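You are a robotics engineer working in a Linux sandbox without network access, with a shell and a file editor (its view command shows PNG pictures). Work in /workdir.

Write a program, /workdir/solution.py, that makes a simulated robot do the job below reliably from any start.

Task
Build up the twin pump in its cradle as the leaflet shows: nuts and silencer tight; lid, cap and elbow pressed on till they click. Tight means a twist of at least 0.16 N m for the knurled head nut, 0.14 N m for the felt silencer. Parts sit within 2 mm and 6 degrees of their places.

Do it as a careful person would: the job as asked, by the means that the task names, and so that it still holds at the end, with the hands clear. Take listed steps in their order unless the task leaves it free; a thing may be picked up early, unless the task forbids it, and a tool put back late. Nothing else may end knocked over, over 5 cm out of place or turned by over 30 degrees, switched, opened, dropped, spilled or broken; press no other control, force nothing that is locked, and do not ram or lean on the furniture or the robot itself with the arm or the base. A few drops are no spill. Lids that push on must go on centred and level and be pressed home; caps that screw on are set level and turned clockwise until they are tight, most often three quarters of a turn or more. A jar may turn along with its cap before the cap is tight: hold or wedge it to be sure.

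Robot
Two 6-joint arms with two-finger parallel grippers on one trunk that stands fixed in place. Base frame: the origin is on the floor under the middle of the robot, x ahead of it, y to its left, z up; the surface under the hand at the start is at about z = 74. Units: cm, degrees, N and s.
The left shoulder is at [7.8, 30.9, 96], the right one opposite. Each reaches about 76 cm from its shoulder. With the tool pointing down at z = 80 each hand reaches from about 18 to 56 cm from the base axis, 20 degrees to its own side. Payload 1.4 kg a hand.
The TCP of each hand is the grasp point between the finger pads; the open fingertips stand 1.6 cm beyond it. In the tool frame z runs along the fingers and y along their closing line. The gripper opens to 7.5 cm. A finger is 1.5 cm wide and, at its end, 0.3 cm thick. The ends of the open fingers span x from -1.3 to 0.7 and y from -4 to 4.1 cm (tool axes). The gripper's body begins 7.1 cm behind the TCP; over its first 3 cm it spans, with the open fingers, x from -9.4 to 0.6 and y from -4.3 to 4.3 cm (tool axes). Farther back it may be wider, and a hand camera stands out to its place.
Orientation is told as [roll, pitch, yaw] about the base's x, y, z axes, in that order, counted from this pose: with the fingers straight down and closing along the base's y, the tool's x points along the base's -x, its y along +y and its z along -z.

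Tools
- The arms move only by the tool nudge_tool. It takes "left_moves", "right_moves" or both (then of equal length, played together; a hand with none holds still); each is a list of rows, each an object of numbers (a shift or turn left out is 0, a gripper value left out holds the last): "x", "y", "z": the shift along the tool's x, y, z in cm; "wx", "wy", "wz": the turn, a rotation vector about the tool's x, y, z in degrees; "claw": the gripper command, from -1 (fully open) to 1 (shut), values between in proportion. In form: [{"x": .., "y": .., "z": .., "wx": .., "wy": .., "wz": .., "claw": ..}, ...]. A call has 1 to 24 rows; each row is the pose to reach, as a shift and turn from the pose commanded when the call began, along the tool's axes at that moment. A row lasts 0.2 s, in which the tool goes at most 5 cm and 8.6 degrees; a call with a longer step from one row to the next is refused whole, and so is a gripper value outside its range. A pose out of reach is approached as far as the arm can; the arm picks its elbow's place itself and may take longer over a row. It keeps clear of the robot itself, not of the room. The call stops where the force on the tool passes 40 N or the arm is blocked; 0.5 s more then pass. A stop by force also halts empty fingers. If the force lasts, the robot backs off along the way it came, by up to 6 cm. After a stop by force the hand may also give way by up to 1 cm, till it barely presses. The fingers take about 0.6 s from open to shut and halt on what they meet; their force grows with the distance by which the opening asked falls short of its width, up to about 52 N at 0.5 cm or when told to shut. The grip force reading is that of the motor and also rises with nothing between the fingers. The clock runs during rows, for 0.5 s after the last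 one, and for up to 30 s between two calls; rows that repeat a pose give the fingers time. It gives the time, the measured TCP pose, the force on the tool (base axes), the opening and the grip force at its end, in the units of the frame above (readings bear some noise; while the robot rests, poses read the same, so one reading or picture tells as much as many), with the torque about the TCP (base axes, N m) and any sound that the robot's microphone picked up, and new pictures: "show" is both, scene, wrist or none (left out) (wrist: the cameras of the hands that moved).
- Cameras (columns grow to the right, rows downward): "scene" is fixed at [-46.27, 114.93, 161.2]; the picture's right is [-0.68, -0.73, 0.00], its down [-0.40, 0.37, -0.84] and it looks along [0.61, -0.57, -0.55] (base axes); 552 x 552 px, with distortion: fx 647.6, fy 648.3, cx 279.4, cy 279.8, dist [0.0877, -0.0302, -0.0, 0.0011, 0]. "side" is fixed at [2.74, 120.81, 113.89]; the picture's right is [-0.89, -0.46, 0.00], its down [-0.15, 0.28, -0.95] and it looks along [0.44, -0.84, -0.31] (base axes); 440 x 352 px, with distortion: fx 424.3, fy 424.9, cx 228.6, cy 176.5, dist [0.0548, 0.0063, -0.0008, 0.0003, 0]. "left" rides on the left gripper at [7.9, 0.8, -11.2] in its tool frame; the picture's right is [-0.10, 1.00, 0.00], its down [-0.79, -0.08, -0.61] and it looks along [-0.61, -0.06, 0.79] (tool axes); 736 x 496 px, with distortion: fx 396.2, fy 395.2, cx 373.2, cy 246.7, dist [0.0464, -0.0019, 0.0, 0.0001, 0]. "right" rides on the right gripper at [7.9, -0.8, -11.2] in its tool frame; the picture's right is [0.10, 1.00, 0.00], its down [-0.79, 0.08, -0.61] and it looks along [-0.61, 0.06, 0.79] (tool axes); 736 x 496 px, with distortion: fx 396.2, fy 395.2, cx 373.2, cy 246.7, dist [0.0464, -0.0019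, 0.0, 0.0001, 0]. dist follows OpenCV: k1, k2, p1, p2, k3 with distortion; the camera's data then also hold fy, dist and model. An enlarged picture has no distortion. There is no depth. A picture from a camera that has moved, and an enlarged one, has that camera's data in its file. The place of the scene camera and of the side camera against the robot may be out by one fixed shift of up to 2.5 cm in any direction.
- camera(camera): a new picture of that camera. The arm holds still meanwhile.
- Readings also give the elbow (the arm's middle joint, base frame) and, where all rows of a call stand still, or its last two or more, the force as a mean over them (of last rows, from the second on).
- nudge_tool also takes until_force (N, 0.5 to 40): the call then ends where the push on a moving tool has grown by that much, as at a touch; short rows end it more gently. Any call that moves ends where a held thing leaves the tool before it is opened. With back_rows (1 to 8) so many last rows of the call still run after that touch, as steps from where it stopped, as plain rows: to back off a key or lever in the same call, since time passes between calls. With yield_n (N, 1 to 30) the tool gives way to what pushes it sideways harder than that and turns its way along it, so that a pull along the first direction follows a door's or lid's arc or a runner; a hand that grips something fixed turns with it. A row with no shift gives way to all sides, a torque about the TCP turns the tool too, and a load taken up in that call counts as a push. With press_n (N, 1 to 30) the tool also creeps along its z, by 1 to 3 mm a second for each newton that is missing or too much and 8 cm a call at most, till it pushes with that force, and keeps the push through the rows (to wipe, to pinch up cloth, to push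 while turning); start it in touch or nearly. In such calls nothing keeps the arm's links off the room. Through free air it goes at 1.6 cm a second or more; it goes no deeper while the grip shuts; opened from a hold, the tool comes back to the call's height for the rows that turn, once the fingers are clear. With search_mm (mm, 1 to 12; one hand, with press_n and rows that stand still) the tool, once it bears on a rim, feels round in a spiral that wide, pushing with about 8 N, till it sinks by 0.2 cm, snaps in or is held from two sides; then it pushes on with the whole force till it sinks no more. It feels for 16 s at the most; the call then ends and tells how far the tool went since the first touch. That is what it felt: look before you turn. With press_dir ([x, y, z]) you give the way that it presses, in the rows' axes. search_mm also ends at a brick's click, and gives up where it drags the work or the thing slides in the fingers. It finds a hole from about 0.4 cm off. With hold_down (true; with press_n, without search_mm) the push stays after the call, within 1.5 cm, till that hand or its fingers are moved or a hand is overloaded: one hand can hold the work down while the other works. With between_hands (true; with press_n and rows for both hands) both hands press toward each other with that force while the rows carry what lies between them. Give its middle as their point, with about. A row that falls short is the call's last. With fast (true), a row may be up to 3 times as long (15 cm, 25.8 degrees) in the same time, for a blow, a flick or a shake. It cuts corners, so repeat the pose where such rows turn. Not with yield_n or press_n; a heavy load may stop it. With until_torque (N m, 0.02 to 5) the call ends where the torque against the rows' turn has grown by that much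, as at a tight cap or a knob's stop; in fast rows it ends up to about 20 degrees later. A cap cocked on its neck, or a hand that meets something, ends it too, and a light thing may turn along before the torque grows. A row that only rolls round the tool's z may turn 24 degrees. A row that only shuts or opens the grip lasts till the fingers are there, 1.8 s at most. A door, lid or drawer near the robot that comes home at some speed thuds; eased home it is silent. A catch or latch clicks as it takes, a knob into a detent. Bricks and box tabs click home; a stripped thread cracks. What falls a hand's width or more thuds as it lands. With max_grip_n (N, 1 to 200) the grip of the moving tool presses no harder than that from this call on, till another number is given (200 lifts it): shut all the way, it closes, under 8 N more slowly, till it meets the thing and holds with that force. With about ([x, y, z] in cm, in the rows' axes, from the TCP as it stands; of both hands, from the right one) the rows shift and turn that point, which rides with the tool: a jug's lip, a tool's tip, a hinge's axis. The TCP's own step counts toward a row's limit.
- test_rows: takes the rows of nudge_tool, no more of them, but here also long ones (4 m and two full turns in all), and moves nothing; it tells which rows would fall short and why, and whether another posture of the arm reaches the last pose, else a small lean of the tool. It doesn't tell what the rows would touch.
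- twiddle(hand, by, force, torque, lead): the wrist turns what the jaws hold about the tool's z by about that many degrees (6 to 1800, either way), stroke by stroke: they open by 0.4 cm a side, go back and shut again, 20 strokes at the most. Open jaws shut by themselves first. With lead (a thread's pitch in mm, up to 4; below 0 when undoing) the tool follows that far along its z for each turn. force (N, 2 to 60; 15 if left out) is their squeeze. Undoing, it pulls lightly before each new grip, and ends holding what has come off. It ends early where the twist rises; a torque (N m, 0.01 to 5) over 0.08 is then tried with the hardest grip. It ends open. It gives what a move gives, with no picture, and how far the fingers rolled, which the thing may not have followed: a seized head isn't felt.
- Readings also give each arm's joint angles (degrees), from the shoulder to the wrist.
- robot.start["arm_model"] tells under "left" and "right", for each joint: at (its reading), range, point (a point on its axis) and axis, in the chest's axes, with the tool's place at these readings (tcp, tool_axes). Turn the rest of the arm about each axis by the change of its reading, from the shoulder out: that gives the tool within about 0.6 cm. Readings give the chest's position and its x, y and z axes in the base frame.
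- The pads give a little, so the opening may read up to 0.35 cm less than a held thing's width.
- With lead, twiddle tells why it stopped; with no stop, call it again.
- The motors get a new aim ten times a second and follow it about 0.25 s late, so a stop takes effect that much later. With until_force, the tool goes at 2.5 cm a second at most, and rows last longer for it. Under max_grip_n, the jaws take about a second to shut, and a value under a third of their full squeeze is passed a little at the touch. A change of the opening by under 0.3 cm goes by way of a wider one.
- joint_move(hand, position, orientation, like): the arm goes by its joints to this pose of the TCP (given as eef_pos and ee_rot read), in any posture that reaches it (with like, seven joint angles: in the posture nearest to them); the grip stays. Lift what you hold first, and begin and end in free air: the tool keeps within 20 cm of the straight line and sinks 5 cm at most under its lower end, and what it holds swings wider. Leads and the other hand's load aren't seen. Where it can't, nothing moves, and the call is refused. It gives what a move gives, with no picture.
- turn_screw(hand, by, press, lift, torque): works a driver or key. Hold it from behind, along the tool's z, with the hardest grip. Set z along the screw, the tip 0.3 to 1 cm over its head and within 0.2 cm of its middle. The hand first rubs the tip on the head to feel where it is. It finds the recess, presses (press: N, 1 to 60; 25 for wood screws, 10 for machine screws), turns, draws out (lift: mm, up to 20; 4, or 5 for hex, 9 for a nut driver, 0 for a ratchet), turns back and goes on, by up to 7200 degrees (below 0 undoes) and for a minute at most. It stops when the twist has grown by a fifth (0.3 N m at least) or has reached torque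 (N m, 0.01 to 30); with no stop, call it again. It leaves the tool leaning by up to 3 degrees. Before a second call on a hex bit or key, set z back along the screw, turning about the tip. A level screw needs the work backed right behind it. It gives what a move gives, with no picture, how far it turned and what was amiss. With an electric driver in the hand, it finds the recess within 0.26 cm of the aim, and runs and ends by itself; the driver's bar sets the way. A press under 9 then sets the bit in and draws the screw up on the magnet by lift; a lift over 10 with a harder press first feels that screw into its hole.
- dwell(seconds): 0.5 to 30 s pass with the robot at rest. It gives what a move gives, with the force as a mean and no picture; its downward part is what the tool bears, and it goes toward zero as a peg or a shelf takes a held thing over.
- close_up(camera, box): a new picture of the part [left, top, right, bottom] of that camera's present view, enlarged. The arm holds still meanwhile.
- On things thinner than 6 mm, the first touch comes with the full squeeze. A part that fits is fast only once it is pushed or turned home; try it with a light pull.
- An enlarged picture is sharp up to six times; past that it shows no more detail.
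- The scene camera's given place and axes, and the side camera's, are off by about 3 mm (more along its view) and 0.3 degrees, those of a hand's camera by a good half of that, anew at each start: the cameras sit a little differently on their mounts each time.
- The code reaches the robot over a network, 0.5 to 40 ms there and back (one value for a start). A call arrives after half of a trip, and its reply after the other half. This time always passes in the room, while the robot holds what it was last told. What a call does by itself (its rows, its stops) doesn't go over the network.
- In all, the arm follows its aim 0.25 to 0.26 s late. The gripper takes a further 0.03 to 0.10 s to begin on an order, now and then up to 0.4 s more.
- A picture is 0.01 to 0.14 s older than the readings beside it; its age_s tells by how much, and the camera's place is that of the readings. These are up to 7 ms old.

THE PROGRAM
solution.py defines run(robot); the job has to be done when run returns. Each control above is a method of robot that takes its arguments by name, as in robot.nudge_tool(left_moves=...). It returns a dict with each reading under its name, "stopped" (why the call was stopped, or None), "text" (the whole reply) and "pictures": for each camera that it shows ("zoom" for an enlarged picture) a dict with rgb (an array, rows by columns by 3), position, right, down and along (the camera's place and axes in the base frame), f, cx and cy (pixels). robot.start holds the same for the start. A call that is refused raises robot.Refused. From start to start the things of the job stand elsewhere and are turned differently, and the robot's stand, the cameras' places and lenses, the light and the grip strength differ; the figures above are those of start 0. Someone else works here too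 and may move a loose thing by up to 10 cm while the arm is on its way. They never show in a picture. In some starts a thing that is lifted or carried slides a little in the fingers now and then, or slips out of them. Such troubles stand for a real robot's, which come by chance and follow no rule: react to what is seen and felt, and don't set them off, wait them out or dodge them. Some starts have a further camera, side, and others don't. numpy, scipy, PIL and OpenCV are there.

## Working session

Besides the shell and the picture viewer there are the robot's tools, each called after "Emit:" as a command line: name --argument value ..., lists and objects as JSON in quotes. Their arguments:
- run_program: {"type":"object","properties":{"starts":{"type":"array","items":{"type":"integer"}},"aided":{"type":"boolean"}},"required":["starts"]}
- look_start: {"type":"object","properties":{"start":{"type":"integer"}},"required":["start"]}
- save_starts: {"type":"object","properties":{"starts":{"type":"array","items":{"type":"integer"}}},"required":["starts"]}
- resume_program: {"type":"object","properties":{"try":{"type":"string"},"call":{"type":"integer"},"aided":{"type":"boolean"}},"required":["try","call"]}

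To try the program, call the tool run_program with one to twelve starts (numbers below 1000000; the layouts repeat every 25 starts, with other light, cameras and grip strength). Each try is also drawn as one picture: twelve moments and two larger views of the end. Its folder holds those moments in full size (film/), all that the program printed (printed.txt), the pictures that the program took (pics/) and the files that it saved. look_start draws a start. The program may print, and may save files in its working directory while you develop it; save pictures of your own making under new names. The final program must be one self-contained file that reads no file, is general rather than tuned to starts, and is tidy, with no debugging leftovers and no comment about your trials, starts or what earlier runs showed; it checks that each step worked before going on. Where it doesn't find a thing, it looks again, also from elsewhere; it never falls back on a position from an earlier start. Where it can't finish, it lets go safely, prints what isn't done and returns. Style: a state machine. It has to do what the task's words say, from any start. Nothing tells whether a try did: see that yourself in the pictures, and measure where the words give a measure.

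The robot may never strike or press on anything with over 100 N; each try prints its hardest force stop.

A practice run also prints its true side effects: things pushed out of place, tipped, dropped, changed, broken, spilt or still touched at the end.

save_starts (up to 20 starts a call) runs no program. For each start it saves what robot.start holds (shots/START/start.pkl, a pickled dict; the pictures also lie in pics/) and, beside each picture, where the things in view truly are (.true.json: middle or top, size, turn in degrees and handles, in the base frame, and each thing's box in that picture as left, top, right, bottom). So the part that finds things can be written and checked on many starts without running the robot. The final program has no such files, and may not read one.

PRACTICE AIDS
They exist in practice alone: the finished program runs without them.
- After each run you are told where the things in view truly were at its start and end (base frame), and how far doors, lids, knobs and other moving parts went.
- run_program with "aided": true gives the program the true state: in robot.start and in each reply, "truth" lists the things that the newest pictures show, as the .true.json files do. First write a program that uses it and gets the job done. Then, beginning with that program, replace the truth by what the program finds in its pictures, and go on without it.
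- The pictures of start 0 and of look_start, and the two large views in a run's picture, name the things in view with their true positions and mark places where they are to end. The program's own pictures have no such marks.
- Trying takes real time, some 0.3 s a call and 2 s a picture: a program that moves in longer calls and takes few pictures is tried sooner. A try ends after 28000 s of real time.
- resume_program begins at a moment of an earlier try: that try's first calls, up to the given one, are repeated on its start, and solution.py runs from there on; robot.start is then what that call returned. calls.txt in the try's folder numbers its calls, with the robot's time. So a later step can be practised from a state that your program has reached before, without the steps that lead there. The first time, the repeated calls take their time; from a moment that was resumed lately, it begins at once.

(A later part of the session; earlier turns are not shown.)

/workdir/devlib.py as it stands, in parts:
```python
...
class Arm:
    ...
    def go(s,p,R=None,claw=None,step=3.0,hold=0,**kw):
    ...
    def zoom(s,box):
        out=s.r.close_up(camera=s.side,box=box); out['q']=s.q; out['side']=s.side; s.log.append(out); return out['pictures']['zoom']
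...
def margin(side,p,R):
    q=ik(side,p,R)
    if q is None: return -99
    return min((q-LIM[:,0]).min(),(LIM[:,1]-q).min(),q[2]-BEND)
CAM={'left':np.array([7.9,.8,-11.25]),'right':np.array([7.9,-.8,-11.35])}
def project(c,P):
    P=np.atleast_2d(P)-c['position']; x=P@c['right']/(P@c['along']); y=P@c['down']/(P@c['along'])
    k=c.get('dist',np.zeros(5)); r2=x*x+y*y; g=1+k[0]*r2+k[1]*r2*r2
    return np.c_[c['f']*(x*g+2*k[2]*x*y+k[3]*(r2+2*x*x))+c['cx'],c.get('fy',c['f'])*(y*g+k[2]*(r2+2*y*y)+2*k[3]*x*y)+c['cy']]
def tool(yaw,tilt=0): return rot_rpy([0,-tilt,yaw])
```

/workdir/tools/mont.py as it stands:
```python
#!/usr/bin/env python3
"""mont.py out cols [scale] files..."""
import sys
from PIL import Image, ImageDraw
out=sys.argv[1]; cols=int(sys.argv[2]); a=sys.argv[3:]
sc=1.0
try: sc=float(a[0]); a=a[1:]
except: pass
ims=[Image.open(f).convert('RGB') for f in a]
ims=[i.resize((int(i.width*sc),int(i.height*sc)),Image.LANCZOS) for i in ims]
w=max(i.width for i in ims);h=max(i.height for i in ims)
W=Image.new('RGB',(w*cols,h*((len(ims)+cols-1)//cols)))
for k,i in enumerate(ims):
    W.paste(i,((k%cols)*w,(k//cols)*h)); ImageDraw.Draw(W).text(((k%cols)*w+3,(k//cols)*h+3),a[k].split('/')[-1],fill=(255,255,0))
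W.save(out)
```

View /tmp/m.png

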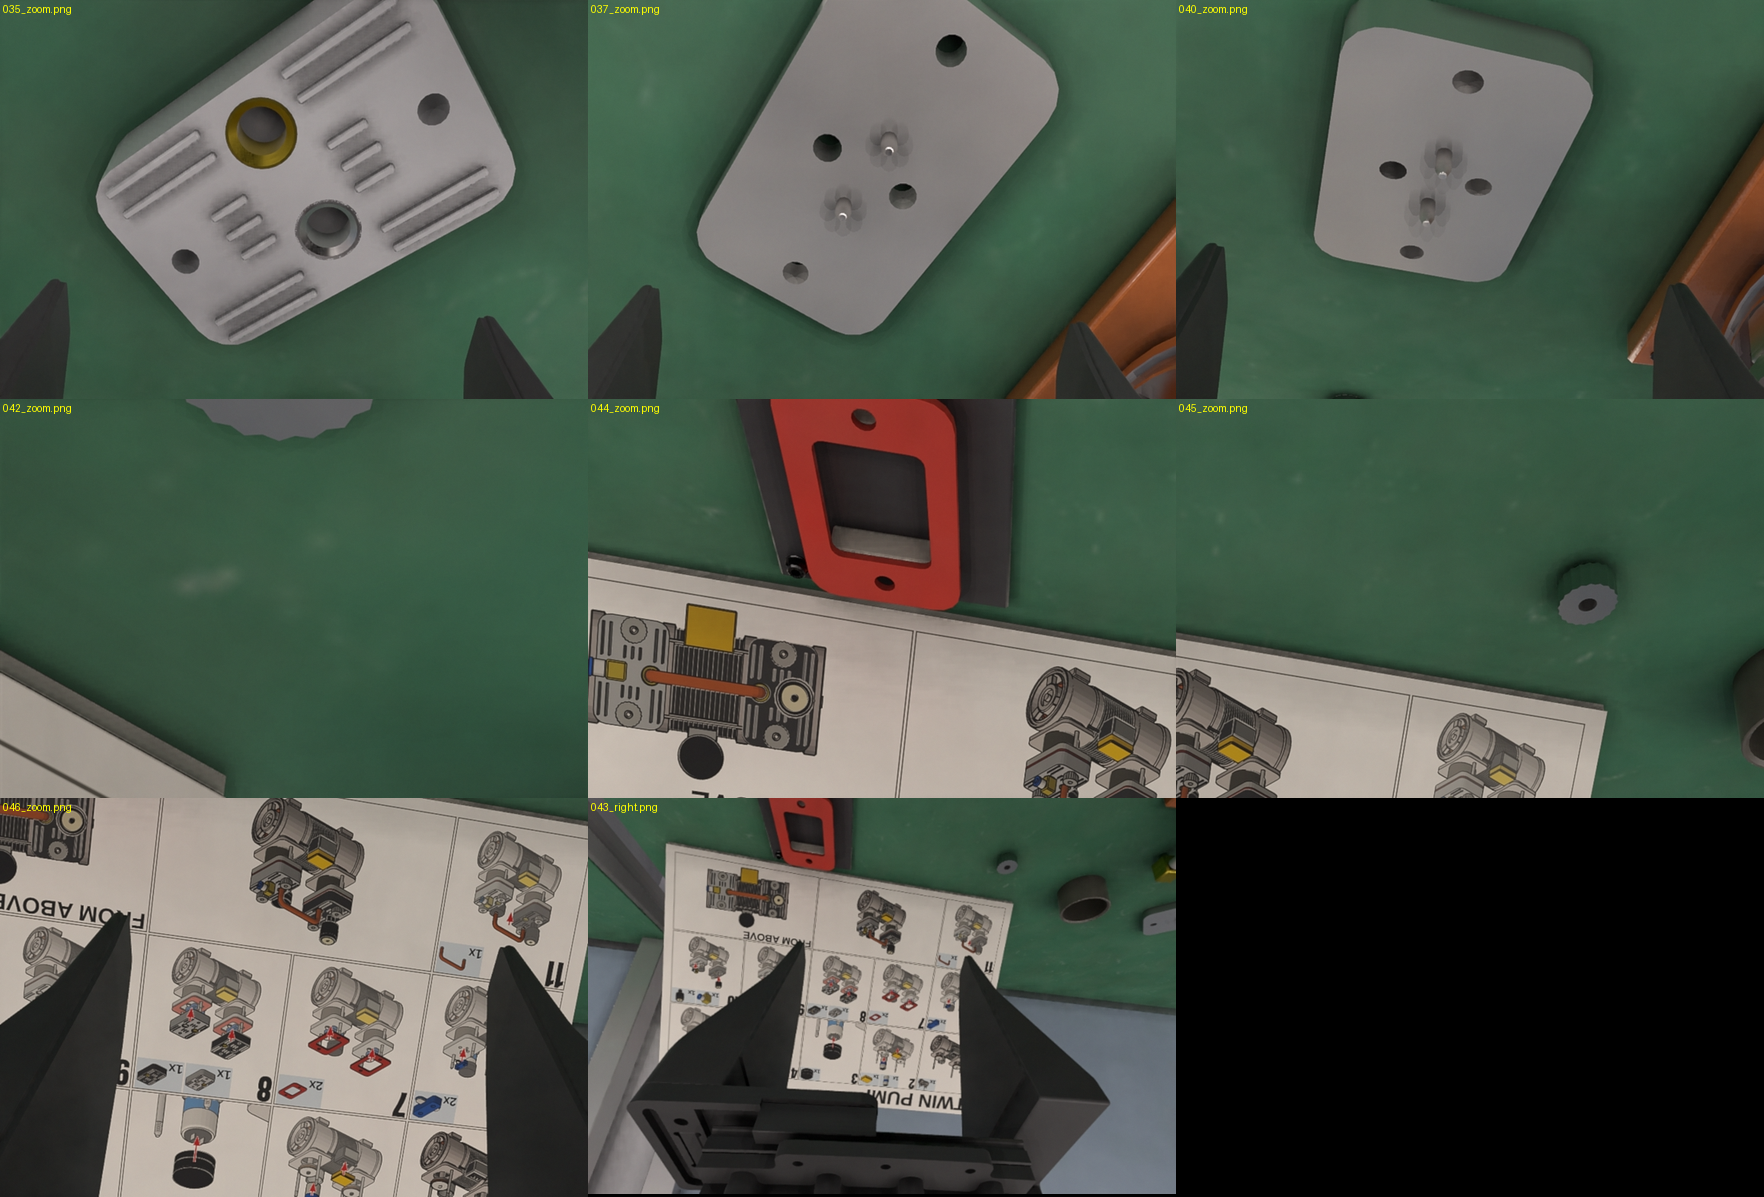

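```bash
cd /workdir
cat devlib.py > solution.py; cat >> solution.py <<'E'
def run(robot):
    log=[]
    pipe=[t for t in robot.start['truth'] if 'pipe' in t['name']][0]['centre']
    C=np.array([pipe[0]+14.5,pipe[1],84])
    L=Arm(robot,'left',log); Rr=Arm(robot,'right',log)
    L.go([22,58,99],tool(50),step=4.5); Rr.go([22,-58,99],tool(-50),step=4.5)
    c=robot.start['pictures']['scene']
    for P,sz in ((C+[0,0,-1],13),(C+[0,6,3],7.5),(C+[0,-6,3],7.5)):
        u=project(c,P)[0]; w=sz/np.linalg.norm(P-c['position'])*c['f']
        o=robot.close_up(camera='scene',box=[int(u[0]-w),int(u[1]-w),int(u[0]+w),int(u[1]+w)]); o['side']='scene'; log.append(o)
    for A in ((L,Rr) if C[1]>0 else (Rr,L)):
        base=np.array([6,30 if A is L else -30])
        az=np.degrees(np.arctan2(*(C[:2]-base)[::-1]))
        near=abs(az)<25
        for yaw,tilt,dist in (((0,0,27),(-50,0,25),(50,0,25),(0,15,24),(0,-8,26)) if near else ((az,22,30),(az+25,25,33))):
            R=tool(yaw,tilt); d=np.array([-0.40,-0.05*(1 if A is L else -1),0.915])
            p=C+[0,0,1]-R@(d*dist+CAM[A.side])
            while margin(A.side,p,R)<3: p[:2]-=0.02*(p[:2]-base)
            o=A.go(p,R,show='wrist',step=4.5); o['side']=A.side
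            A.zoom([160,0,580,283])
        A.go(np.r_[base+[20,0],100],tool(0),step=4.5)
    pickle.dump((C,log),open('log.pkl','wb'))
E
```

```text
(no output)
```

Emit:
run_program --starts '[1,4,12,17]' --aided true

```text
start 1: the program ran to its end; ended at 24 s after 21 calls; force stops 0; side effects: none; picture: runs/007_start1/film.png
truly, at the start (base frame, cm): twin cylinder sleeve middle [27.2, 52.3, 75.6], turned -96.0 degrees; pegged valve plate middle [42.8, 60.3, 74.8], turned -50.0 degrees; reed valve middle [55.3, 63.8, 74.4], turned -93.0 degrees; head gasket middle [40.5, 73.0, 75.8], turned -90.0 degrees; black intake head middle [64.3, 55.6, 75.1], turned -94.0 degrees; twin cylinder sleeve middle [49.2, 8.7, 75.6], turned 58.0 degrees; pegged valve plate middle [39.0, 11.7, 74.8], turned 13.0 degrees; reed valve middle [61.7, 20.9, 74.4], turned -109.0 degrees; head gasket middle [57.0, -11.0, 75.8], turned -90.0 degrees; silver outlet head middle [31.5, -6.4, 75.1], turned -24.0 degrees; copper link pipe middle [29.0, 31.0, 76.4], turned -90.0 degrees; twin pump capacitor middle [28.1, 73.3, 77.6], turned -70.0 degrees; knurled head nut middle [53.8, 37.4, 74.7], turned 66.0 degrees; knurled head nut middle [54.7, 70.2, 74.7], turned 128.0 degrees; knurled head nut middle [43.2, -24.8, 74.7], turned -86.0 degrees; knurled head nut middle [52.1, -21.6, 74.7], turned 115.0 degrees
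truly, at the end (base frame, cm): twin cylinder sleeve middle [27.2, 52.3, 75.6], turned -96.0 degrees; pegged valve plate middle [42.8, 60.3, 74.8], turned -50.0 degrees; reed valve middle [55.3, 63.8, 74.4], turned -93.0 degrees; head gasket middle [40.5, 73.0, 75.8], turned -90.0 degrees; black intake head middle [64.3, 55.6, 75.1], turned -94.0 degrees; twin cylinder sleeve middle [49.2, 8.7, 75.6], turned 58.0 degrees; pegged valve plate middle [39.0, 11.7, 74.8], turned 13.0 degrees; reed valve middle [61.7, 20.9, 74.4], turned -109.0 degrees; head gasket middle [57.0, -11.0, 75.8], turned -90.0 degrees; silver outlet head middle [31.5, -6.4, 75.1], turned -24.0 degrees; copper link pipe middle [29.0, 31.0, 76.4], turned -90.0 degrees; twin pump capacitor middle [28.1, 73.3, 77.6], turned -70.0 degrees; knurled head nut middle [53.8, 37.4, 74.7], turned 66.0 degrees; knurled head nut middle [54.7, 70.2, 74.7], turned 128.0 degrees; knurled head nut middle [43.2, -24.8, 74.7], turned -86.0 degrees; knurled head nut middle [52.1, -21.6, 74.7], turned 115.0 degrees

start 4: the program ran to its end; ended at 25 s after 21 calls; force stops 0; side effects: none; picture: runs/007_start4/film.png
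truly, at the start (base frame, cm): twin cylinder sleeve middle [50.2, 72.6, 75.6], turned -46.0 degrees; pegged valve plate middle [42.4, 39.4, 74.8], turned -164.0 degrees; reed valve middle [52.4, 34.9, 74.4], turned -16.0 degrees; head gasket middle [40.6, 62.9, 75.8], turned -88.0 degrees; black intake head middle [56.7, 62.6, 75.1], turned 93.0 degrees; twin cylinder sleeve middle [40.1, 3.4, 75.6], turned -1.0 degrees; pegged valve plate middle [48.9, 3.6, 74.8], turned -95.0 degrees; reed valve middle [24.9, -18.3, 74.4], turned -35.0 degrees; head gasket middle [57.0, -21.0, 75.8], turned -90.0 degrees; silver outlet head middle [49.9, -9.3, 75.1], turned -41.0 degrees; copper link pipe middle [29.0, 21.0, 76.4], turned -90.0 degrees; twin pump capacitor middle [38.2, 54.2, 77.6], turned 82.0 degrees; knurled head nut middle [64.0, 28.9, 74.7], turned 43.0 degrees; knurled head nut middle [30.9, 36.8, 74.7], turned 120.0 degrees; knurled head nut middle [64.6, -2.6, 74.7], turned 93.0 degrees; knurled head nut middle [61.8, 23.5, 74.7], turned -139.0 degrees
truly, at the end (base frame, cm): twin cylinder sleeve middle [50.2, 72.6, 75.6], turned -46.0 degrees; pegged valve plate middle [42.4, 39.4, 74.8], turned -164.0 degrees; reed valve middle [52.4, 34.9, 74.4], turned -16.0 degrees; head gasket middle [40.6, 62.9, 75.8], turned -88.0 degrees; black intake head middle [56.7, 62.6, 75.1], turned 93.0 degrees; twin cylinder sleeve middle [40.1, 3.4, 75.6], turned -1.0 degrees; pegged valve plate middle [48.9, 3.6, 74.8], turned -95.0 degrees; reed valve middle [24.9, -18.3, 74.4], turned -35.0 degrees; head gasket middle [57.0, -21.0, 75.8], turned -90.0 degrees; silver outlet head middle [49.9, -9.3, 75.1], turned -41.0 degrees; copper link pipe middle [29.0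, 21.0, 76.4], turned -90.0 degrees; twin pump capacitor middle [38.2, 54.2, 77.6], turned 82.0 degrees; knurled head nut middle [64.0, 28.9, 74.7], turned 43.0 degrees; knurled head nut middle [30.9, 36.8, 74.7], turned 120.0 degrees; knurled head nut middle [64.6, -2.6, 74.7], turned 93.0 degrees; knurled head nut middle [61.8, 23.5, 74.7], turned -139.0 degrees

start 12: the program ran to its end; ended at 25 s after 21 calls; force stops 0; side effects: none; picture: runs/007_start12/film.png
truly, at the start (base frame, cm): twin cylinder sleeve middle [66.1, 27.6, 75.6], turned -150.0 degrees; pegged valve plate middle [38.1, 39.9, 74.8], turned -95.0 degrees; reed valve middle [32.2, 54.1, 74.4], turned 56.0 degrees; head gasket middle [40.5, 63.0, 75.8], turned -90.0 degrees; black intake head middle [67.9, 60.0, 75.1], turned -64.0 degrees; twin cylinder sleeve middle [33.5, 2.4, 75.6], turned -66.0 degrees; pegged valve plate middle [50.6, 1.9, 74.8], turned -106.0 degrees; reed valve middle [54.0, -6.7, 74.4], turned -178.0 degrees; head gasket middle [57.0, -21.0, 75.8], turned -90.0 degrees; silver outlet head middle [43.7, -15.0, 75.1], turned -50.0 degrees; copper link pipe middle [29.0, 21.0, 76.4], turned -90.0 degrees; twin pump capacitor middle [56.2, 20.4, 77.6], turned -44.0 degrees; knurled head nut middle [50.7, 41.1, 74.7], turned 125.0 degrees; knurled head nut middle [51.3, 36.8, 74.7], turned -65.0 degrees; knurled head nut middle [62.4, -11.5, 74.7], turned 178.0 degrees; knurled head nut middle [40.5, 4.5, 74.7], turned -41.0 degrees
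truly, at the end (base frame, cm): twin cylinder sleeve middle [66.1, 27.6, 75.6], turned -150.0 degrees; pegged valve plate middle [38.1, 39.9, 74.8], turned -95.0 degrees; reed valve middle [32.2, 54.1, 74.4], turned 56.0 degrees; head gasket middle [40.5, 63.0, 75.8], turned -90.0 degrees; black intake head middle [67.9, 60.0, 75.1], turned -64.0 degrees; twin cylinder sleeve middle [33.5, 2.4, 75.6], turned -66.0 degrees; pegged valve plate middle [50.6, 1.9, 74.8], turned -106.0 degrees; reed valve middle [54.0, -6.7, 74.4], turned -178.0 degrees; head gasket middle [57.0, -21.0, 75.8], turned -90.0 degrees; silver outlet head middle [43.7, -15.0, 75.1], turned -50.0 degrees; copper link pipe middle [29.0, 21.0, 76.4], turned -90.0 degrees; twin pump capacitor middle [56.2, 20.4, 77.6], turned -44.0 degrees; knurled head nut middle [50.7, 41.1, 74.7], turned 125.0 degrees; knurled head nut middle [51.3, 36.8, 74.7], turned -65.0 degrees; knurled head nut middle [62.4, -11.5, 74.7], turned 178.0 degrees; knurled head nut middle [40.5, 4.5, 74.7], turned -41.0 degrees

start 17: the program ran to its end; ended at 26 s after 21 calls; force stops 0; side effects: none; picture: runs/007_start17/film.png
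truly, at the start (base frame, cm): twin cylinder sleeve middle [25.5, -8.5, 75.6], turned -124.0 degrees; pegged valve plate middle [43.2, -8.8, 74.8], turned -43.0 degrees; reed valve middle [52.5, 2.6, 74.4], turned 48.0 degrees; head gasket middle [40.5, 13.0, 75.8], turned -90.0 degrees; black intake head middle [50.4, 24.3, 75.1], turned 64.0 degrees; twin cylinder sleeve middle [50.3, -45.7, 75.6], turned 86.0 degrees; pegged valve plate middle [59.4, -55.3, 74.8], turned -140.0 degrees; reed valve middle [43.1, -51.6, 74.4], turned 120.0 degrees; head gasket middle [57.0, -71.0, 75.8], turned -90.0 degrees; silver outlet head middle [24.2, -63.4, 75.1], turned 162.0 degrees; copper link pipe middle [29.0, -29.0, 76.4], turned -90.0 degrees; twin pump capacitor middle [58.3, -23.7, 77.6], turned 39.0 degrees; knurled head nut middle [61.3, 17.2, 74.7], turned -61.0 degrees; knurled head nut middle [32.8, -11.1, 74.7], turned 137.0 degrees; knurled head nut middle [48.1, -57.7, 74.7], turned 170.0 degrees; knurled head nut middle [53.8, -82.9, 74.7], turned 149.0 degrees
truly, at the end (base frame, cm): twin cylinder sleeve middle [25.5, -8.5, 75.6], turned -124.0 degrees; pegged valve plate middle [43.2, -8.8, 74.8], turned -43.0 degrees; reed valve middle [52.5, 2.6, 74.4], turned 48.0 degrees; head gasket middle [40.5, 13.0, 75.8], turned -90.0 degrees; black intake head middle [50.4, 24.3, 75.1], turned 64.0 degrees; twin cylinder sleeve middle [50.3, -45.7, 75.6], turned 86.0 degrees; pegged valve plate middle [59.4, -55.3, 74.8], turned -140.0 degrees; reed valve middle [43.1, -51.6, 74.4], turned 120.0 degrees; head gasket middle [57.0, -71.0, 75.8], turned -90.0 degrees; silver outlet head middle [24.2, -63.4, 75.1], turned 162.0 degrees; copper link pipe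 middle [29.0, -29.0, 76.4], turned -90.0 degrees; twin pump capacitor middle [58.3, -23.7, 77.6], turned 39.0 degrees; knurled head nut middle [61.3, 17.2, 74.7], turned -61.0 degrees; knurled head nut middle [32.8, -11.1, 74.7], turned 137.0 degrees; knurled head nut middle [48.1, -57.7, 74.7], turned 170.0 degrees; knurled head nut middle [53.8, -82.9, 74.7], turned 149.0 degrees
```

```bash
cd /workdir; ls runs; ls -la --time-style=full-iso runs/*/log.pkl runs/*/solution.py| tail -12
```

```text
003_start4
004_start2
005_start2
006_start2
007_start1
007_start12
007_start17
007_start4
-rw-r--r-- 1 agent agent  8869258 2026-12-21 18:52:38.441917743 +0000 runs/005_start2/log.pkl
-rw-r--r-- 1 agent agent     3029 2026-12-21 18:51:40.049363274 +0000 runs/005_start2/solution.py
-rw-r--r-- 1 agent agent 39610635 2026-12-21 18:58:14.253929316 +0000 runs/006_start2/log.pkl
-rw-r--r-- 1 agent agent     5412 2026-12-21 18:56:44.126191028 +0000 runs/006_start2/solution.py
-rw-r--r-- 1 agent agent 18199877 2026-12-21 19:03:39.945940541 +0000 runs/007_start1/log.pkl
-rw-r--r-- 1 agent agent     4542 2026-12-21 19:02:45.502639440 +0000 runs/007_start1/solution.py
-rw-r--r-- 1 agent agent 18199894 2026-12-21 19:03:41.509940595 +0000 runs/007_start12/log.pkl
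-rw-r--r-- 1 agent agent     4542 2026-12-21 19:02:45.623031961 +0000 runs/007_start12/solution.py
-rw-r--r-- 1 agent agent 18199850 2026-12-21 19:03:42.509940629 +0000 runs/007_start17/log.pkl
-rw-r--r-- 1 agent agent     4542 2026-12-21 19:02:47.106368927 +0000 runs/007_start17/solution.py
-rw-r--r-- 1 agent agent 18199909 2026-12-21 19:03:39.433940523 +0000 runs/007_start4/log.pkl
-rw-r--r-- 1 agent agent     4542 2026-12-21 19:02:45.772121533 +0000 runs/007_start4/solution.py
```

```bash
cd /workdir; for s in 1 12 17; do ls runs/007_start$s/pics/*zoom.png | head -3; done > /tmp/l; tools/mont.py /tmp/m.png 3 $(cat /tmp/l)
```

```text
(no output)
```

View /tmp/m.png

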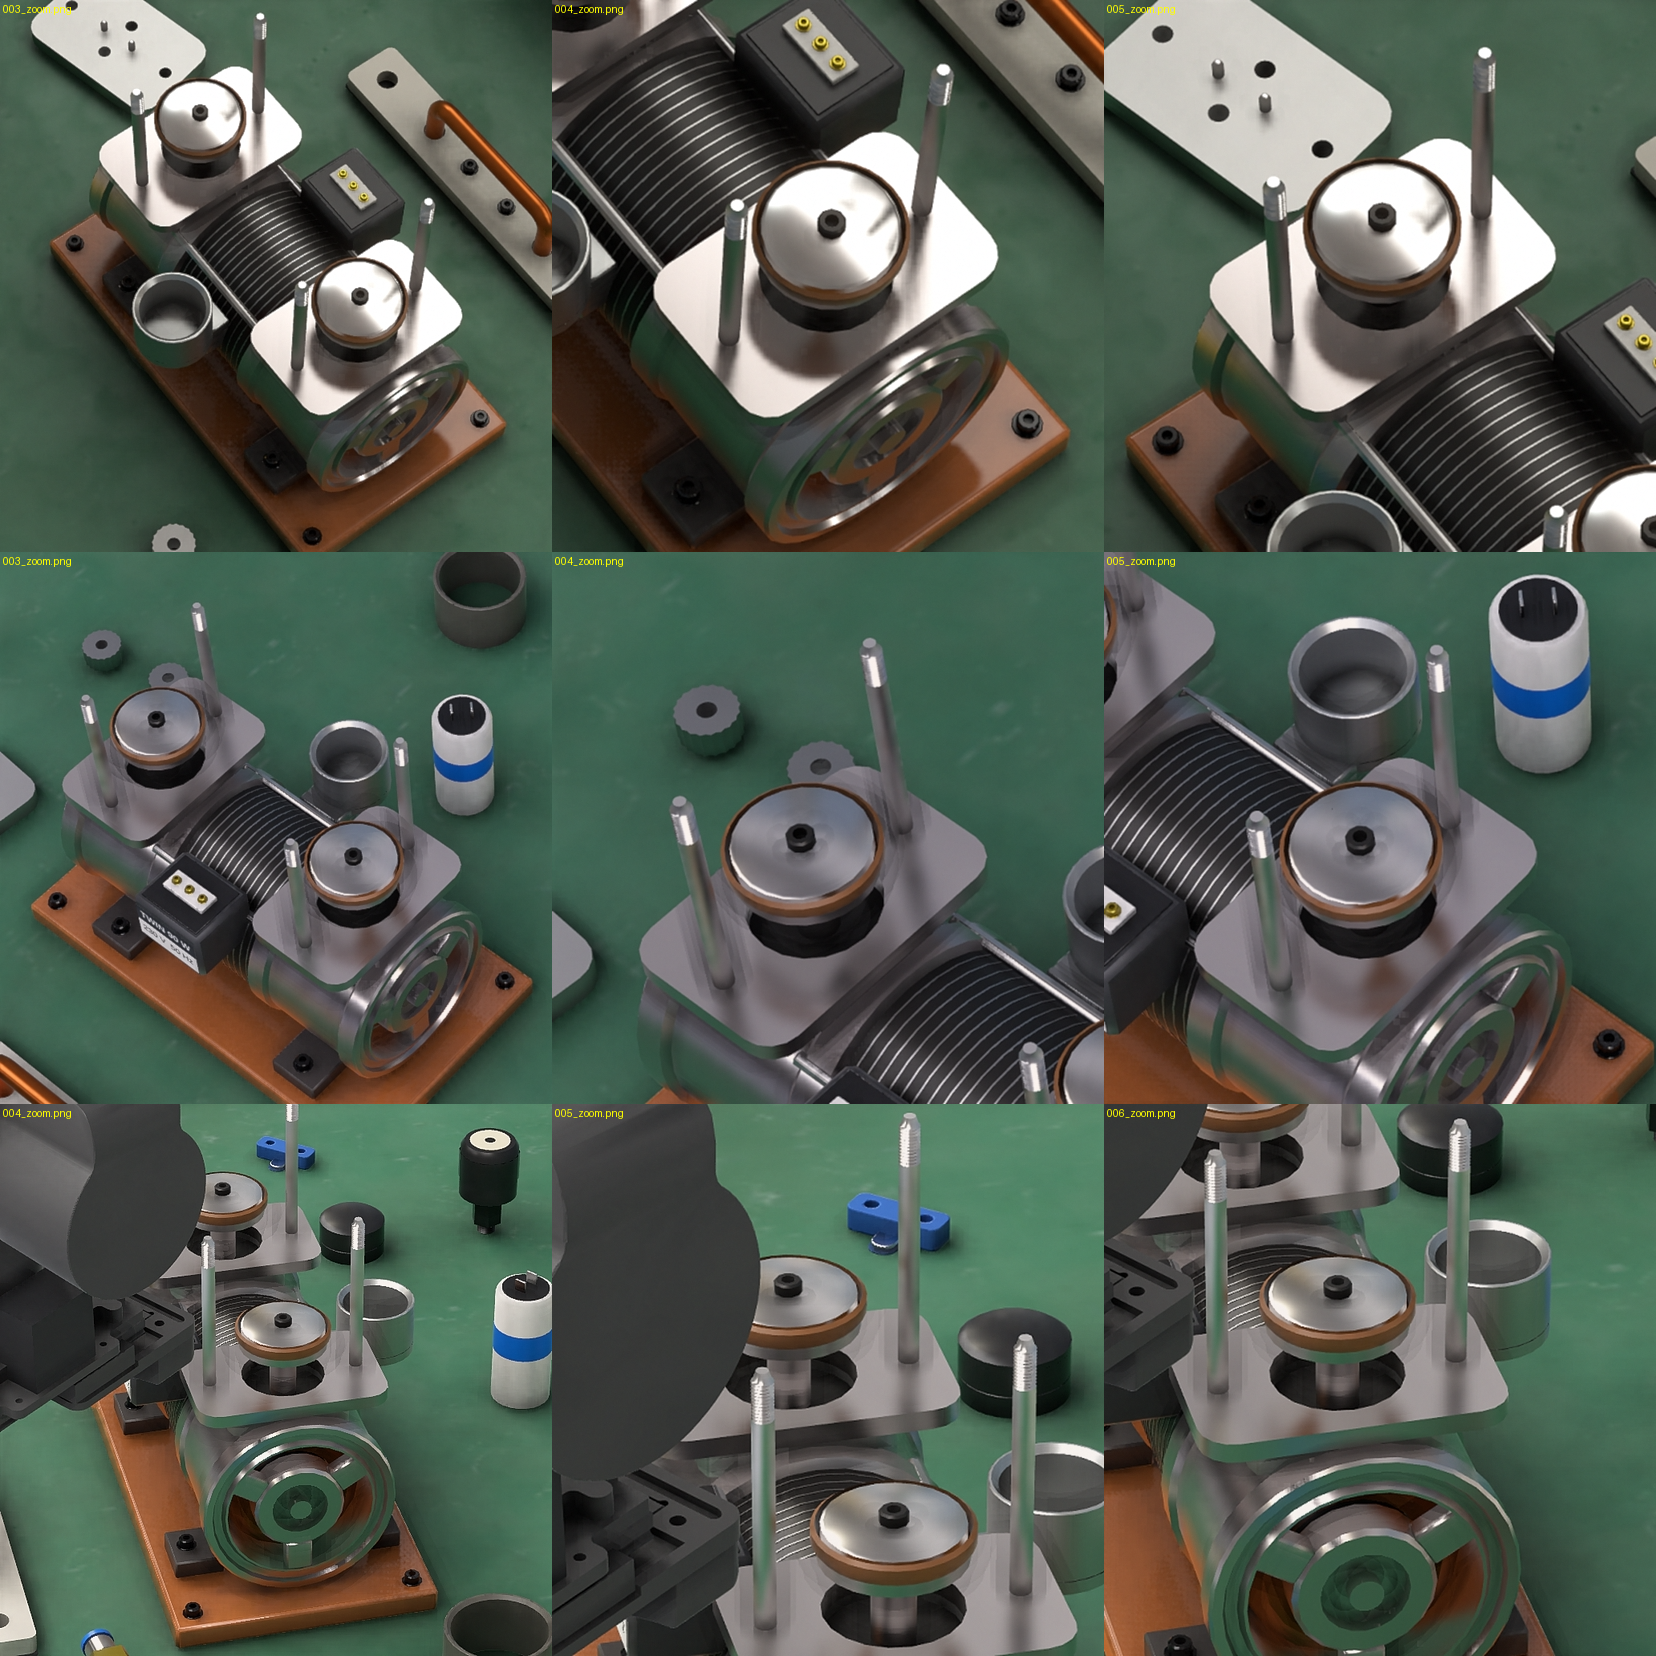

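```bash
cd /workdir; cat > /tmp/tri.py <<'E'
import pickle,numpy as np
from devlib import *
from scipy.optimize import least_squares
V={}
for s in (1,12,17):
    C,log=pickle.load(open(f'runs/007_start{s}/log.pkl','rb')); V[s]=(C,[o for o in log if o.get('side')=='scene'][0]['pictures']['zoom'])
obs={1:[('tip',-1,-1,260,17),('tip',1,-1,137,93),('tip',-1,1,428,202),('tip',1,1,302,286),('pis',0,-1,200,112),('pis',0,1,360,296),('cup',1,0,172,305),('term',-1,-1,343,173),('term',-1,0,353,185),('term',-1,1,364,197),('cs',1,-1,74,243),('cs',1,1,311,535),('cs',-1,1,480,418),('cl',1,-1,128,283),('cl',1,1,271,459),('sb',-1,-1,258,109),('sb',1,-1,143,181),('sb',-1,1,415,288),('sb',1,1,298,365),('ct',1,-1,52,239),('ct',-1,1,505,424)],
12:[('tip',-1,1,85,146),('tip',1,1,197,54),('tip',-1,-1,290,290),('tip',1,-1,401,188),('pis',0,1,156,166),('pis',0,-1,353,304),('cup',1,0,349,198),('term',-1,1,177,328),('term',-1,0,189,337),('term',-1,-1,202,346),('cs',-1,1,57,348),('cs',1,-1,504,428),('cl',-1,1,121,373),('cl',-1,-1,303,509),('sb',-1,1,111,250),('sb',1,1,215,159),('sb',-1,-1,304,391),('sb',1,-1,407,294),('ct',-1,1,32,353),('ct',1,-1,532,430)],
17:[('tip',-1,-1,207,134),('tip',1,-1,358,115),('pis',0,-1,283,216),('pis',0,1,222,84),('cup',1,0,375,199),('cs',-1,-1,192,506),('cs',1,-1,412,473),('cl',-1,-1,186,437),('sb',-1,-1,209,279),('sb',1,-1,356,260),('sb',1,1,291,127),('ct',-1,-1,178,531),('ct',1,-1,437,491),('cb',-1,-1,179,543)]}
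names=['tip','pis','cup','term','cs','cl','sb','ct']
def res(x):
    G=dict(zip(names,x[:24].reshape(8,3))); G['cb']=np.r_[G['ct'][:2],0]; r=[]
    for k,s in enumerate(V):
        C,c=V[s]; t=x[24+3*k:27+3*k]; r+=list(t/3)
        for n,a,b,u,v in obs[s]:
            r+=list(project(c,np.r_[C[:2],74]+t+G[n]*[a,b,1])[0]-[u,v])
    return np.r_[r,x[:24]*1e-3]
o=least_squares(res,np.r_[np.tile([3,5,10.],8),np.zeros(9)])
for n,g in zip(names,o.x[:24].reshape(8,3)): print(n,g.round(2))
print(o.x[24:].reshape(3,3).round(2),np.abs(o.fun).max(),o.fun.std())
E
PYTHONPATH=. python3 /tmp/tri.py; d=runs/007_start12/pics; ls $d | grep png | tr '\n' ' '; tools/mont.py /tmp/m.png 2 $(ls $d/*zoom.png | sed -n 4,9p)
```

```text
000_left.png 000_right.png 000_scene.png 000_side.png 003_zoom.png 004_zoom.png 005_zoom.png 006_left.png 008_zoom.png 009_left.png 010_zoom.png 011_left.png 013_zoom.png 014_left.png 015_zoom.png 016_left.png 017_zoom.png 019_right.png 021_zoom.png 022_right.png 023_zoom.png Traceback (most recent call last):
  File "/tmp/tri.py", line 2, in <module>
    from devlib import *
  File "/workdir/devlib.py", line 1, in <module>
    import numpy as np, cv2, time, pickle, os
ModuleNotFoundError: No module named 'cv2'
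```

View /tmp/m.png

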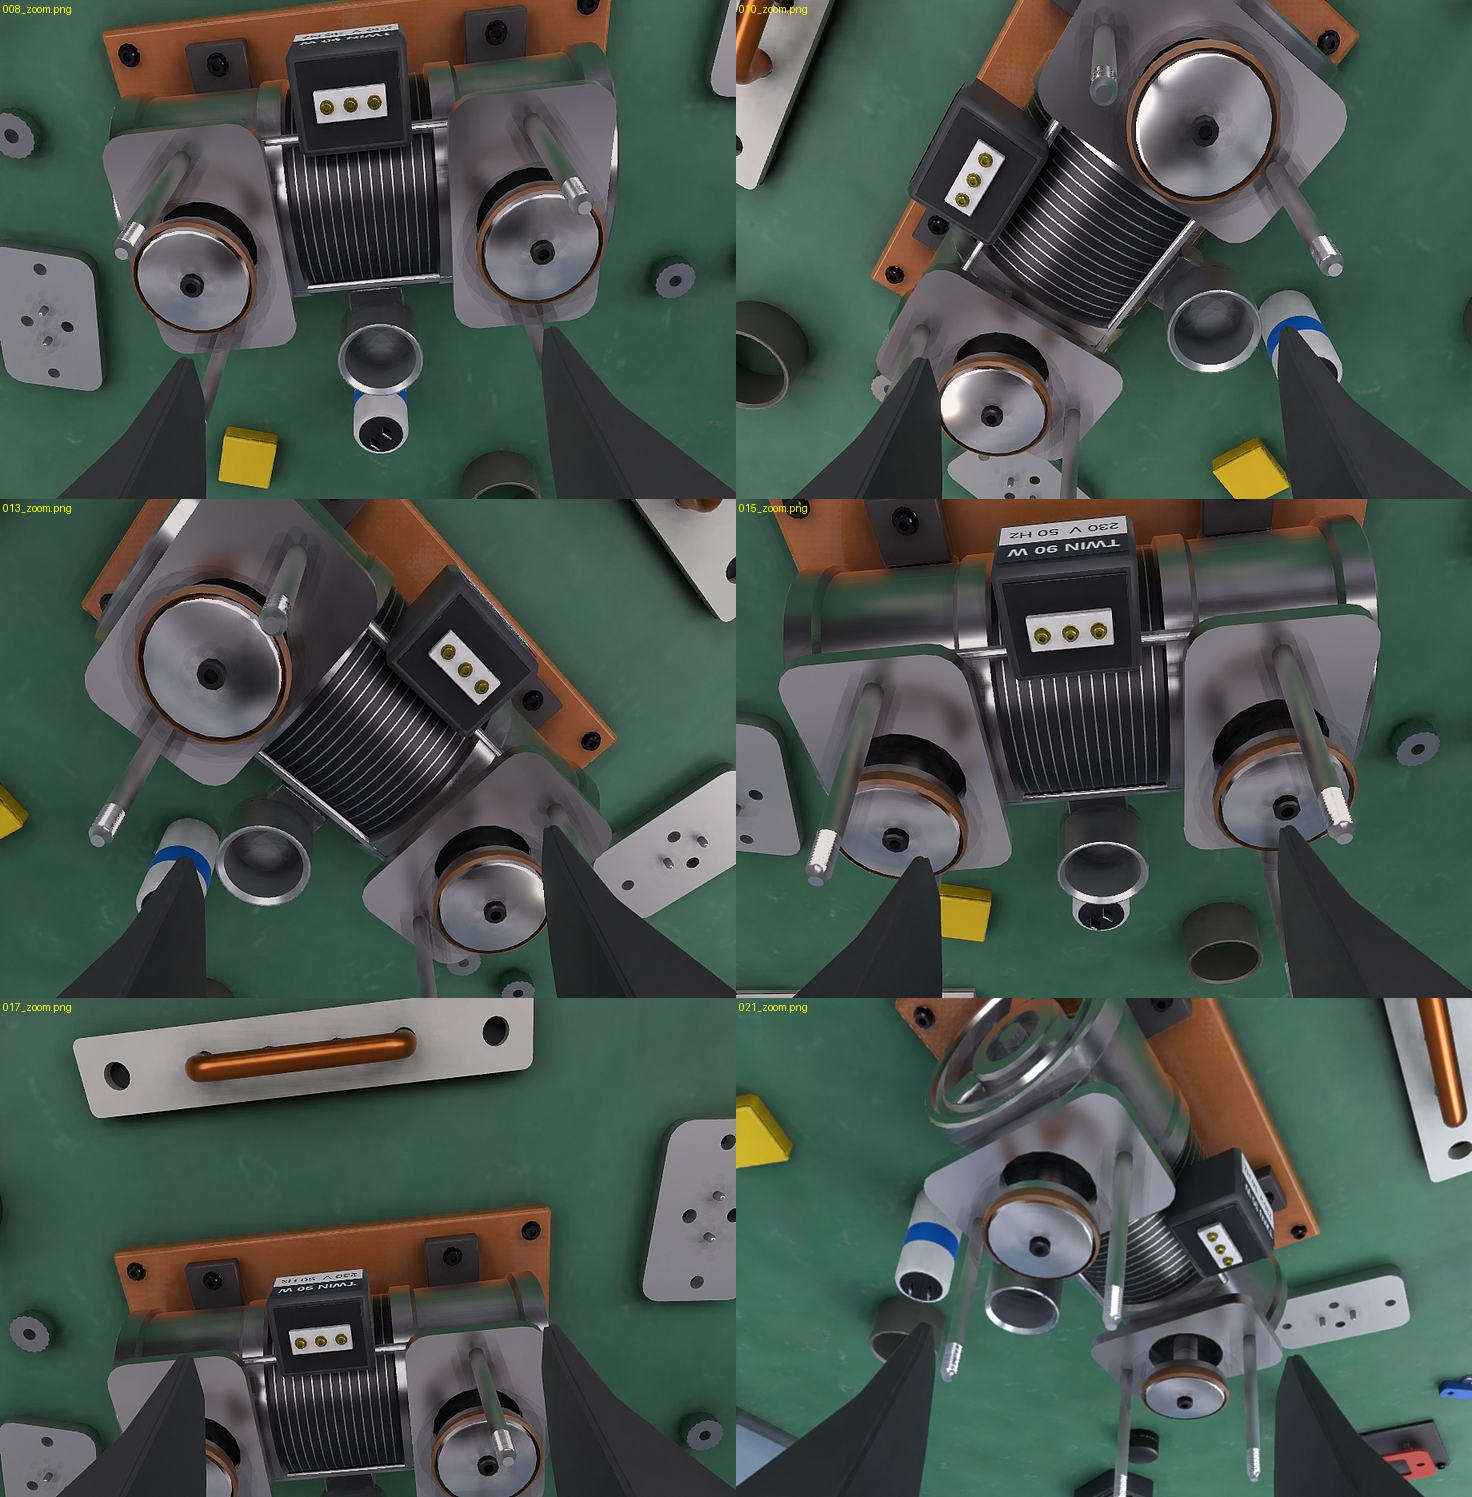

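```bash
cd /workdir; echo $PYTHONPATH; cat > py <<'E'
#!/bin/bash
PYTHONPATH=/workdir:$PYTHONPATH exec python3 "$@"
E
chmod +x py; ./py /tmp/tri.py
```

```text
tip [ 3.42  6.01 18.37]
pis [-0.    6.03 13.64]
cup [ 6.01  0.   10.09]
term [ 4.53  0.79 10.6 ]
cs [ 5.23 10.    1.13]
cl [4.63 5.99 2.09]
sb [ 3.4   6.03 10.76]
ct [ 6.09 11.01  0.75]
[[-0.71 -1.1   0.38]
 [-1.43 -0.57  0.97]
 [-0.71  2.31  1.24]] 3.127491005980403 0.8019860691350139
```

```bash
cd /workdir; cat devlib.py > solution.py; cat >> solution.py <<'E'
def run(robot):
    log=[]
    L=Arm(robot,'left',log); Rr=Arm(robot,'right',log)
    c=robot.start['pictures']['scene']
    for A,P in ((L,[30,52,90]),(Rr,[30,-12,92])):
        A.go(np.r_[P[:2],98],tool(0),step=4.5); A.go(P,tool(0),step=4.5)
        for cl in (-1,-0.33,0.33,1):
            o=A.go(A.cp,claw=cl,hold=3,show='wrist'); o['side']=A.side; o['tag']='fing'; print(A.w,o[A.side+'_finger_force'],o['time_s'])
            A.zoom([245,120,505,295])
    for yaw,cl in ((0,-1),(45,-1),(90,1),(-45,1),(-90,-1)):
        L.go([36,45,92],tool(yaw),claw=cl,hold=3)
        P=L.p+[0,0,8]; u=project(c,P)[0]; w=13/np.linalg.norm(P-c['position'])*c['f']
        o=robot.close_up(camera='scene',box=[int(u[0]-w),int(u[1]-w),int(u[0]+w),int(u[1]+w)]); o['side']='scene'; o['pose']=(L.p,L.R); log.append(o)
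    pickle.dump(log,open('log.pkl','wb'))
E
./py -c "
from PIL import Image
W=Image.new('RGB',(1500,720))
for i,s in enumerate((0,1,3,5,6,8,9,13,16)):
    W.paste(Image.open(f'shots/{s}/pics/000_right.png').crop((245,170,495,250)).resize((500,160),Image.LANCZOS),((i%3)*500,(i//3)*160))
W.crop((0,0,1500,480)).save('/tmp/m.png')"
```

```text
(no output)
```

Emit:
run_program --starts '[15]'

```text
start 15: the program ran to its end; ended at 31 s after 30 calls; force stops 0; side effects: none; picture: runs/008_start15/film.png
truly, at the start (base frame, cm): twin cylinder sleeve middle [59.3, 38.9, 75.6], turned -158.0 degrees; pegged valve plate middle [56.6, 25.7, 74.8], turned -173.0 degrees; head gasket middle [40.5, 63.0, 75.8], turned -90.0 degrees; black intake head middle [69.6, 53.3, 75.1], turned 2.0 degrees; twin cylinder sleeve middle [62.0, 6.4, 75.6], turned -79.0 degrees; pegged valve plate middle [29.0, 3.6, 74.8], turned -12.0 degrees; reed valve middle [27.5, -23.2, 74.4], turned -60.0 degrees; head gasket middle [57.0, -21.0, 75.8], turned -90.0 degrees; silver outlet head middle [53.8, -7.2, 75.1], turned 164.0 degrees; copper link pipe middle [29.0, 21.0, 76.4], turned -90.0 degrees; twin pump capacitor middle [64.7, 29.5, 77.6], turned -66.0 degrees; knurled head nut middle [42.5, 38.6, 74.7], turned -84.0 degrees; knurled head nut middle [33.0, 35.1, 74.7], turned 90.0 degrees; knurled head nut middle [36.7, -3.2, 74.7], turned 0.0 degrees; knurled head nut middle [44.8, -15.0, 74.7], turned -166.0 degrees; felt silencer middle [40.7, 47.5, 76.8], turned 5.0 degrees
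truly, at the end (base frame, cm): twin cylinder sleeve middle [59.3, 38.9, 75.6], turned -158.0 degrees; pegged valve plate middle [56.6, 25.7, 74.8], turned -173.0 degrees; reed valve middle [50.1, 5.4, 74.4], turned -166.0 degrees; head gasket middle [40.5, 63.0, 75.8], turned -90.0 degrees; black intake head middle [69.6, 53.3, 75.1], turned 2.0 degrees; twin cylinder sleeve middle [62.0, 6.4, 75.6], turned -79.0 degrees; pegged valve plate middle [29.0, 3.6, 74.8], turned -12.0 degrees; reed valve middle [27.5, -23.2, 74.4], turned -60.0 degrees; head gasket middle [57.0, -21.0, 75.8], turned -90.0 degrees; silver outlet head middle [53.8, -7.2, 75.1], turned 164.0 degrees; copper link pipe middle [29.0, 21.0, 76.4], turned -90.0 degrees; twin pump capacitor middle [64.7, 29.5, 77.6], turned -66.0 degrees; knurled head nut middle [42.5, 38.6, 74.7], turned -84.0 degrees; knurled head nut middle [33.0, 35.1, 74.7], turned 90.0 degrees; knurled head nut middle [36.7, -3.2, 74.7], turned 0.0 degrees; knurled head nut middle [44.8, -15.0, 74.7], turned -166.0 degrees
7.47 0.0 3.5
4.99 0.0 5.1
2.52 0.1 6.6
0.0 46.2 8.2
7.48 0.1 12.5
4.97 0.0 14.0
2.5 0.0 15.6
0.01 46.1 17.2
```

View /tmp/m.png

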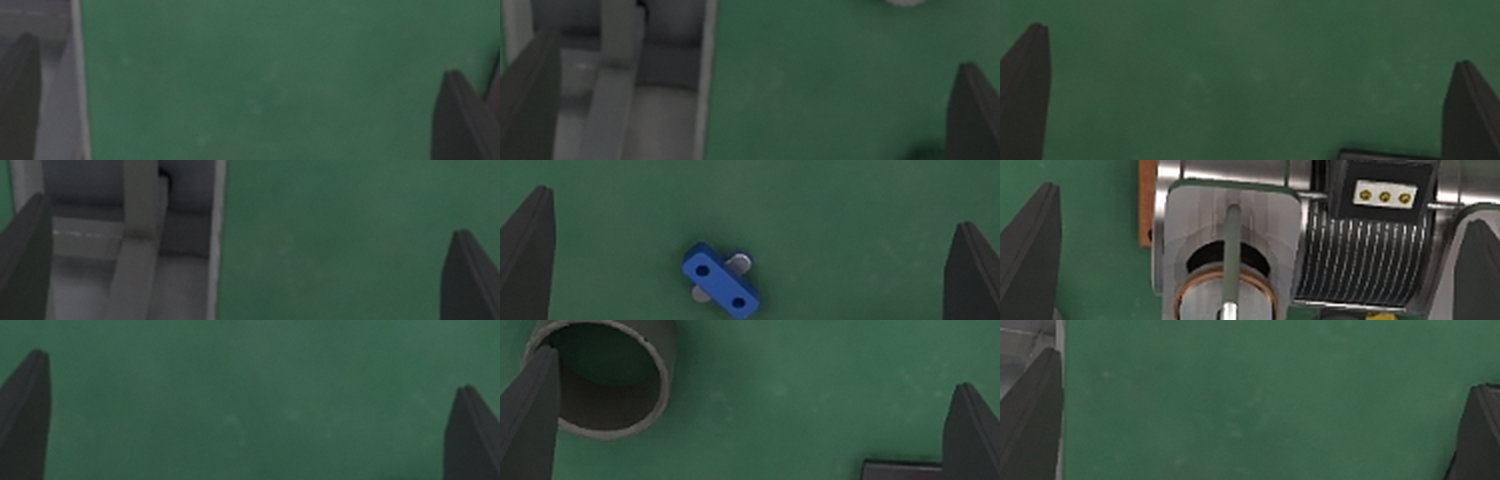

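```bash
cd /workdir; d=runs/008_start15/pics; ls $d | grep png | tr '\n' ' '; tools/mont.py /tmp/m.png 2 $(ls $d/*left.png | sed -n '2p;5p') $(ls $d/*zoom.png | sed -n '1p;4p');  tools/mont.py /tmp/m2.png 3 $(ls $d/*zoom.png | tail -5)
```

```text
000_left.png 000_right.png 000_scene.png 000_side.png 003_left.png 004_zoom.png 005_left.png 007_zoom.png 008_left.png 009_zoom.png 010_left.png 011_zoom.png 015_right.png 016_zoom.png 017_right.png 018_zoom.png 019_right.png 020_zoom.png 021_right.png 023_zoom.png 025_zoom.png 027_zoom.png 030_zoom.png 032_zoom.png 035_zoom.png 
```

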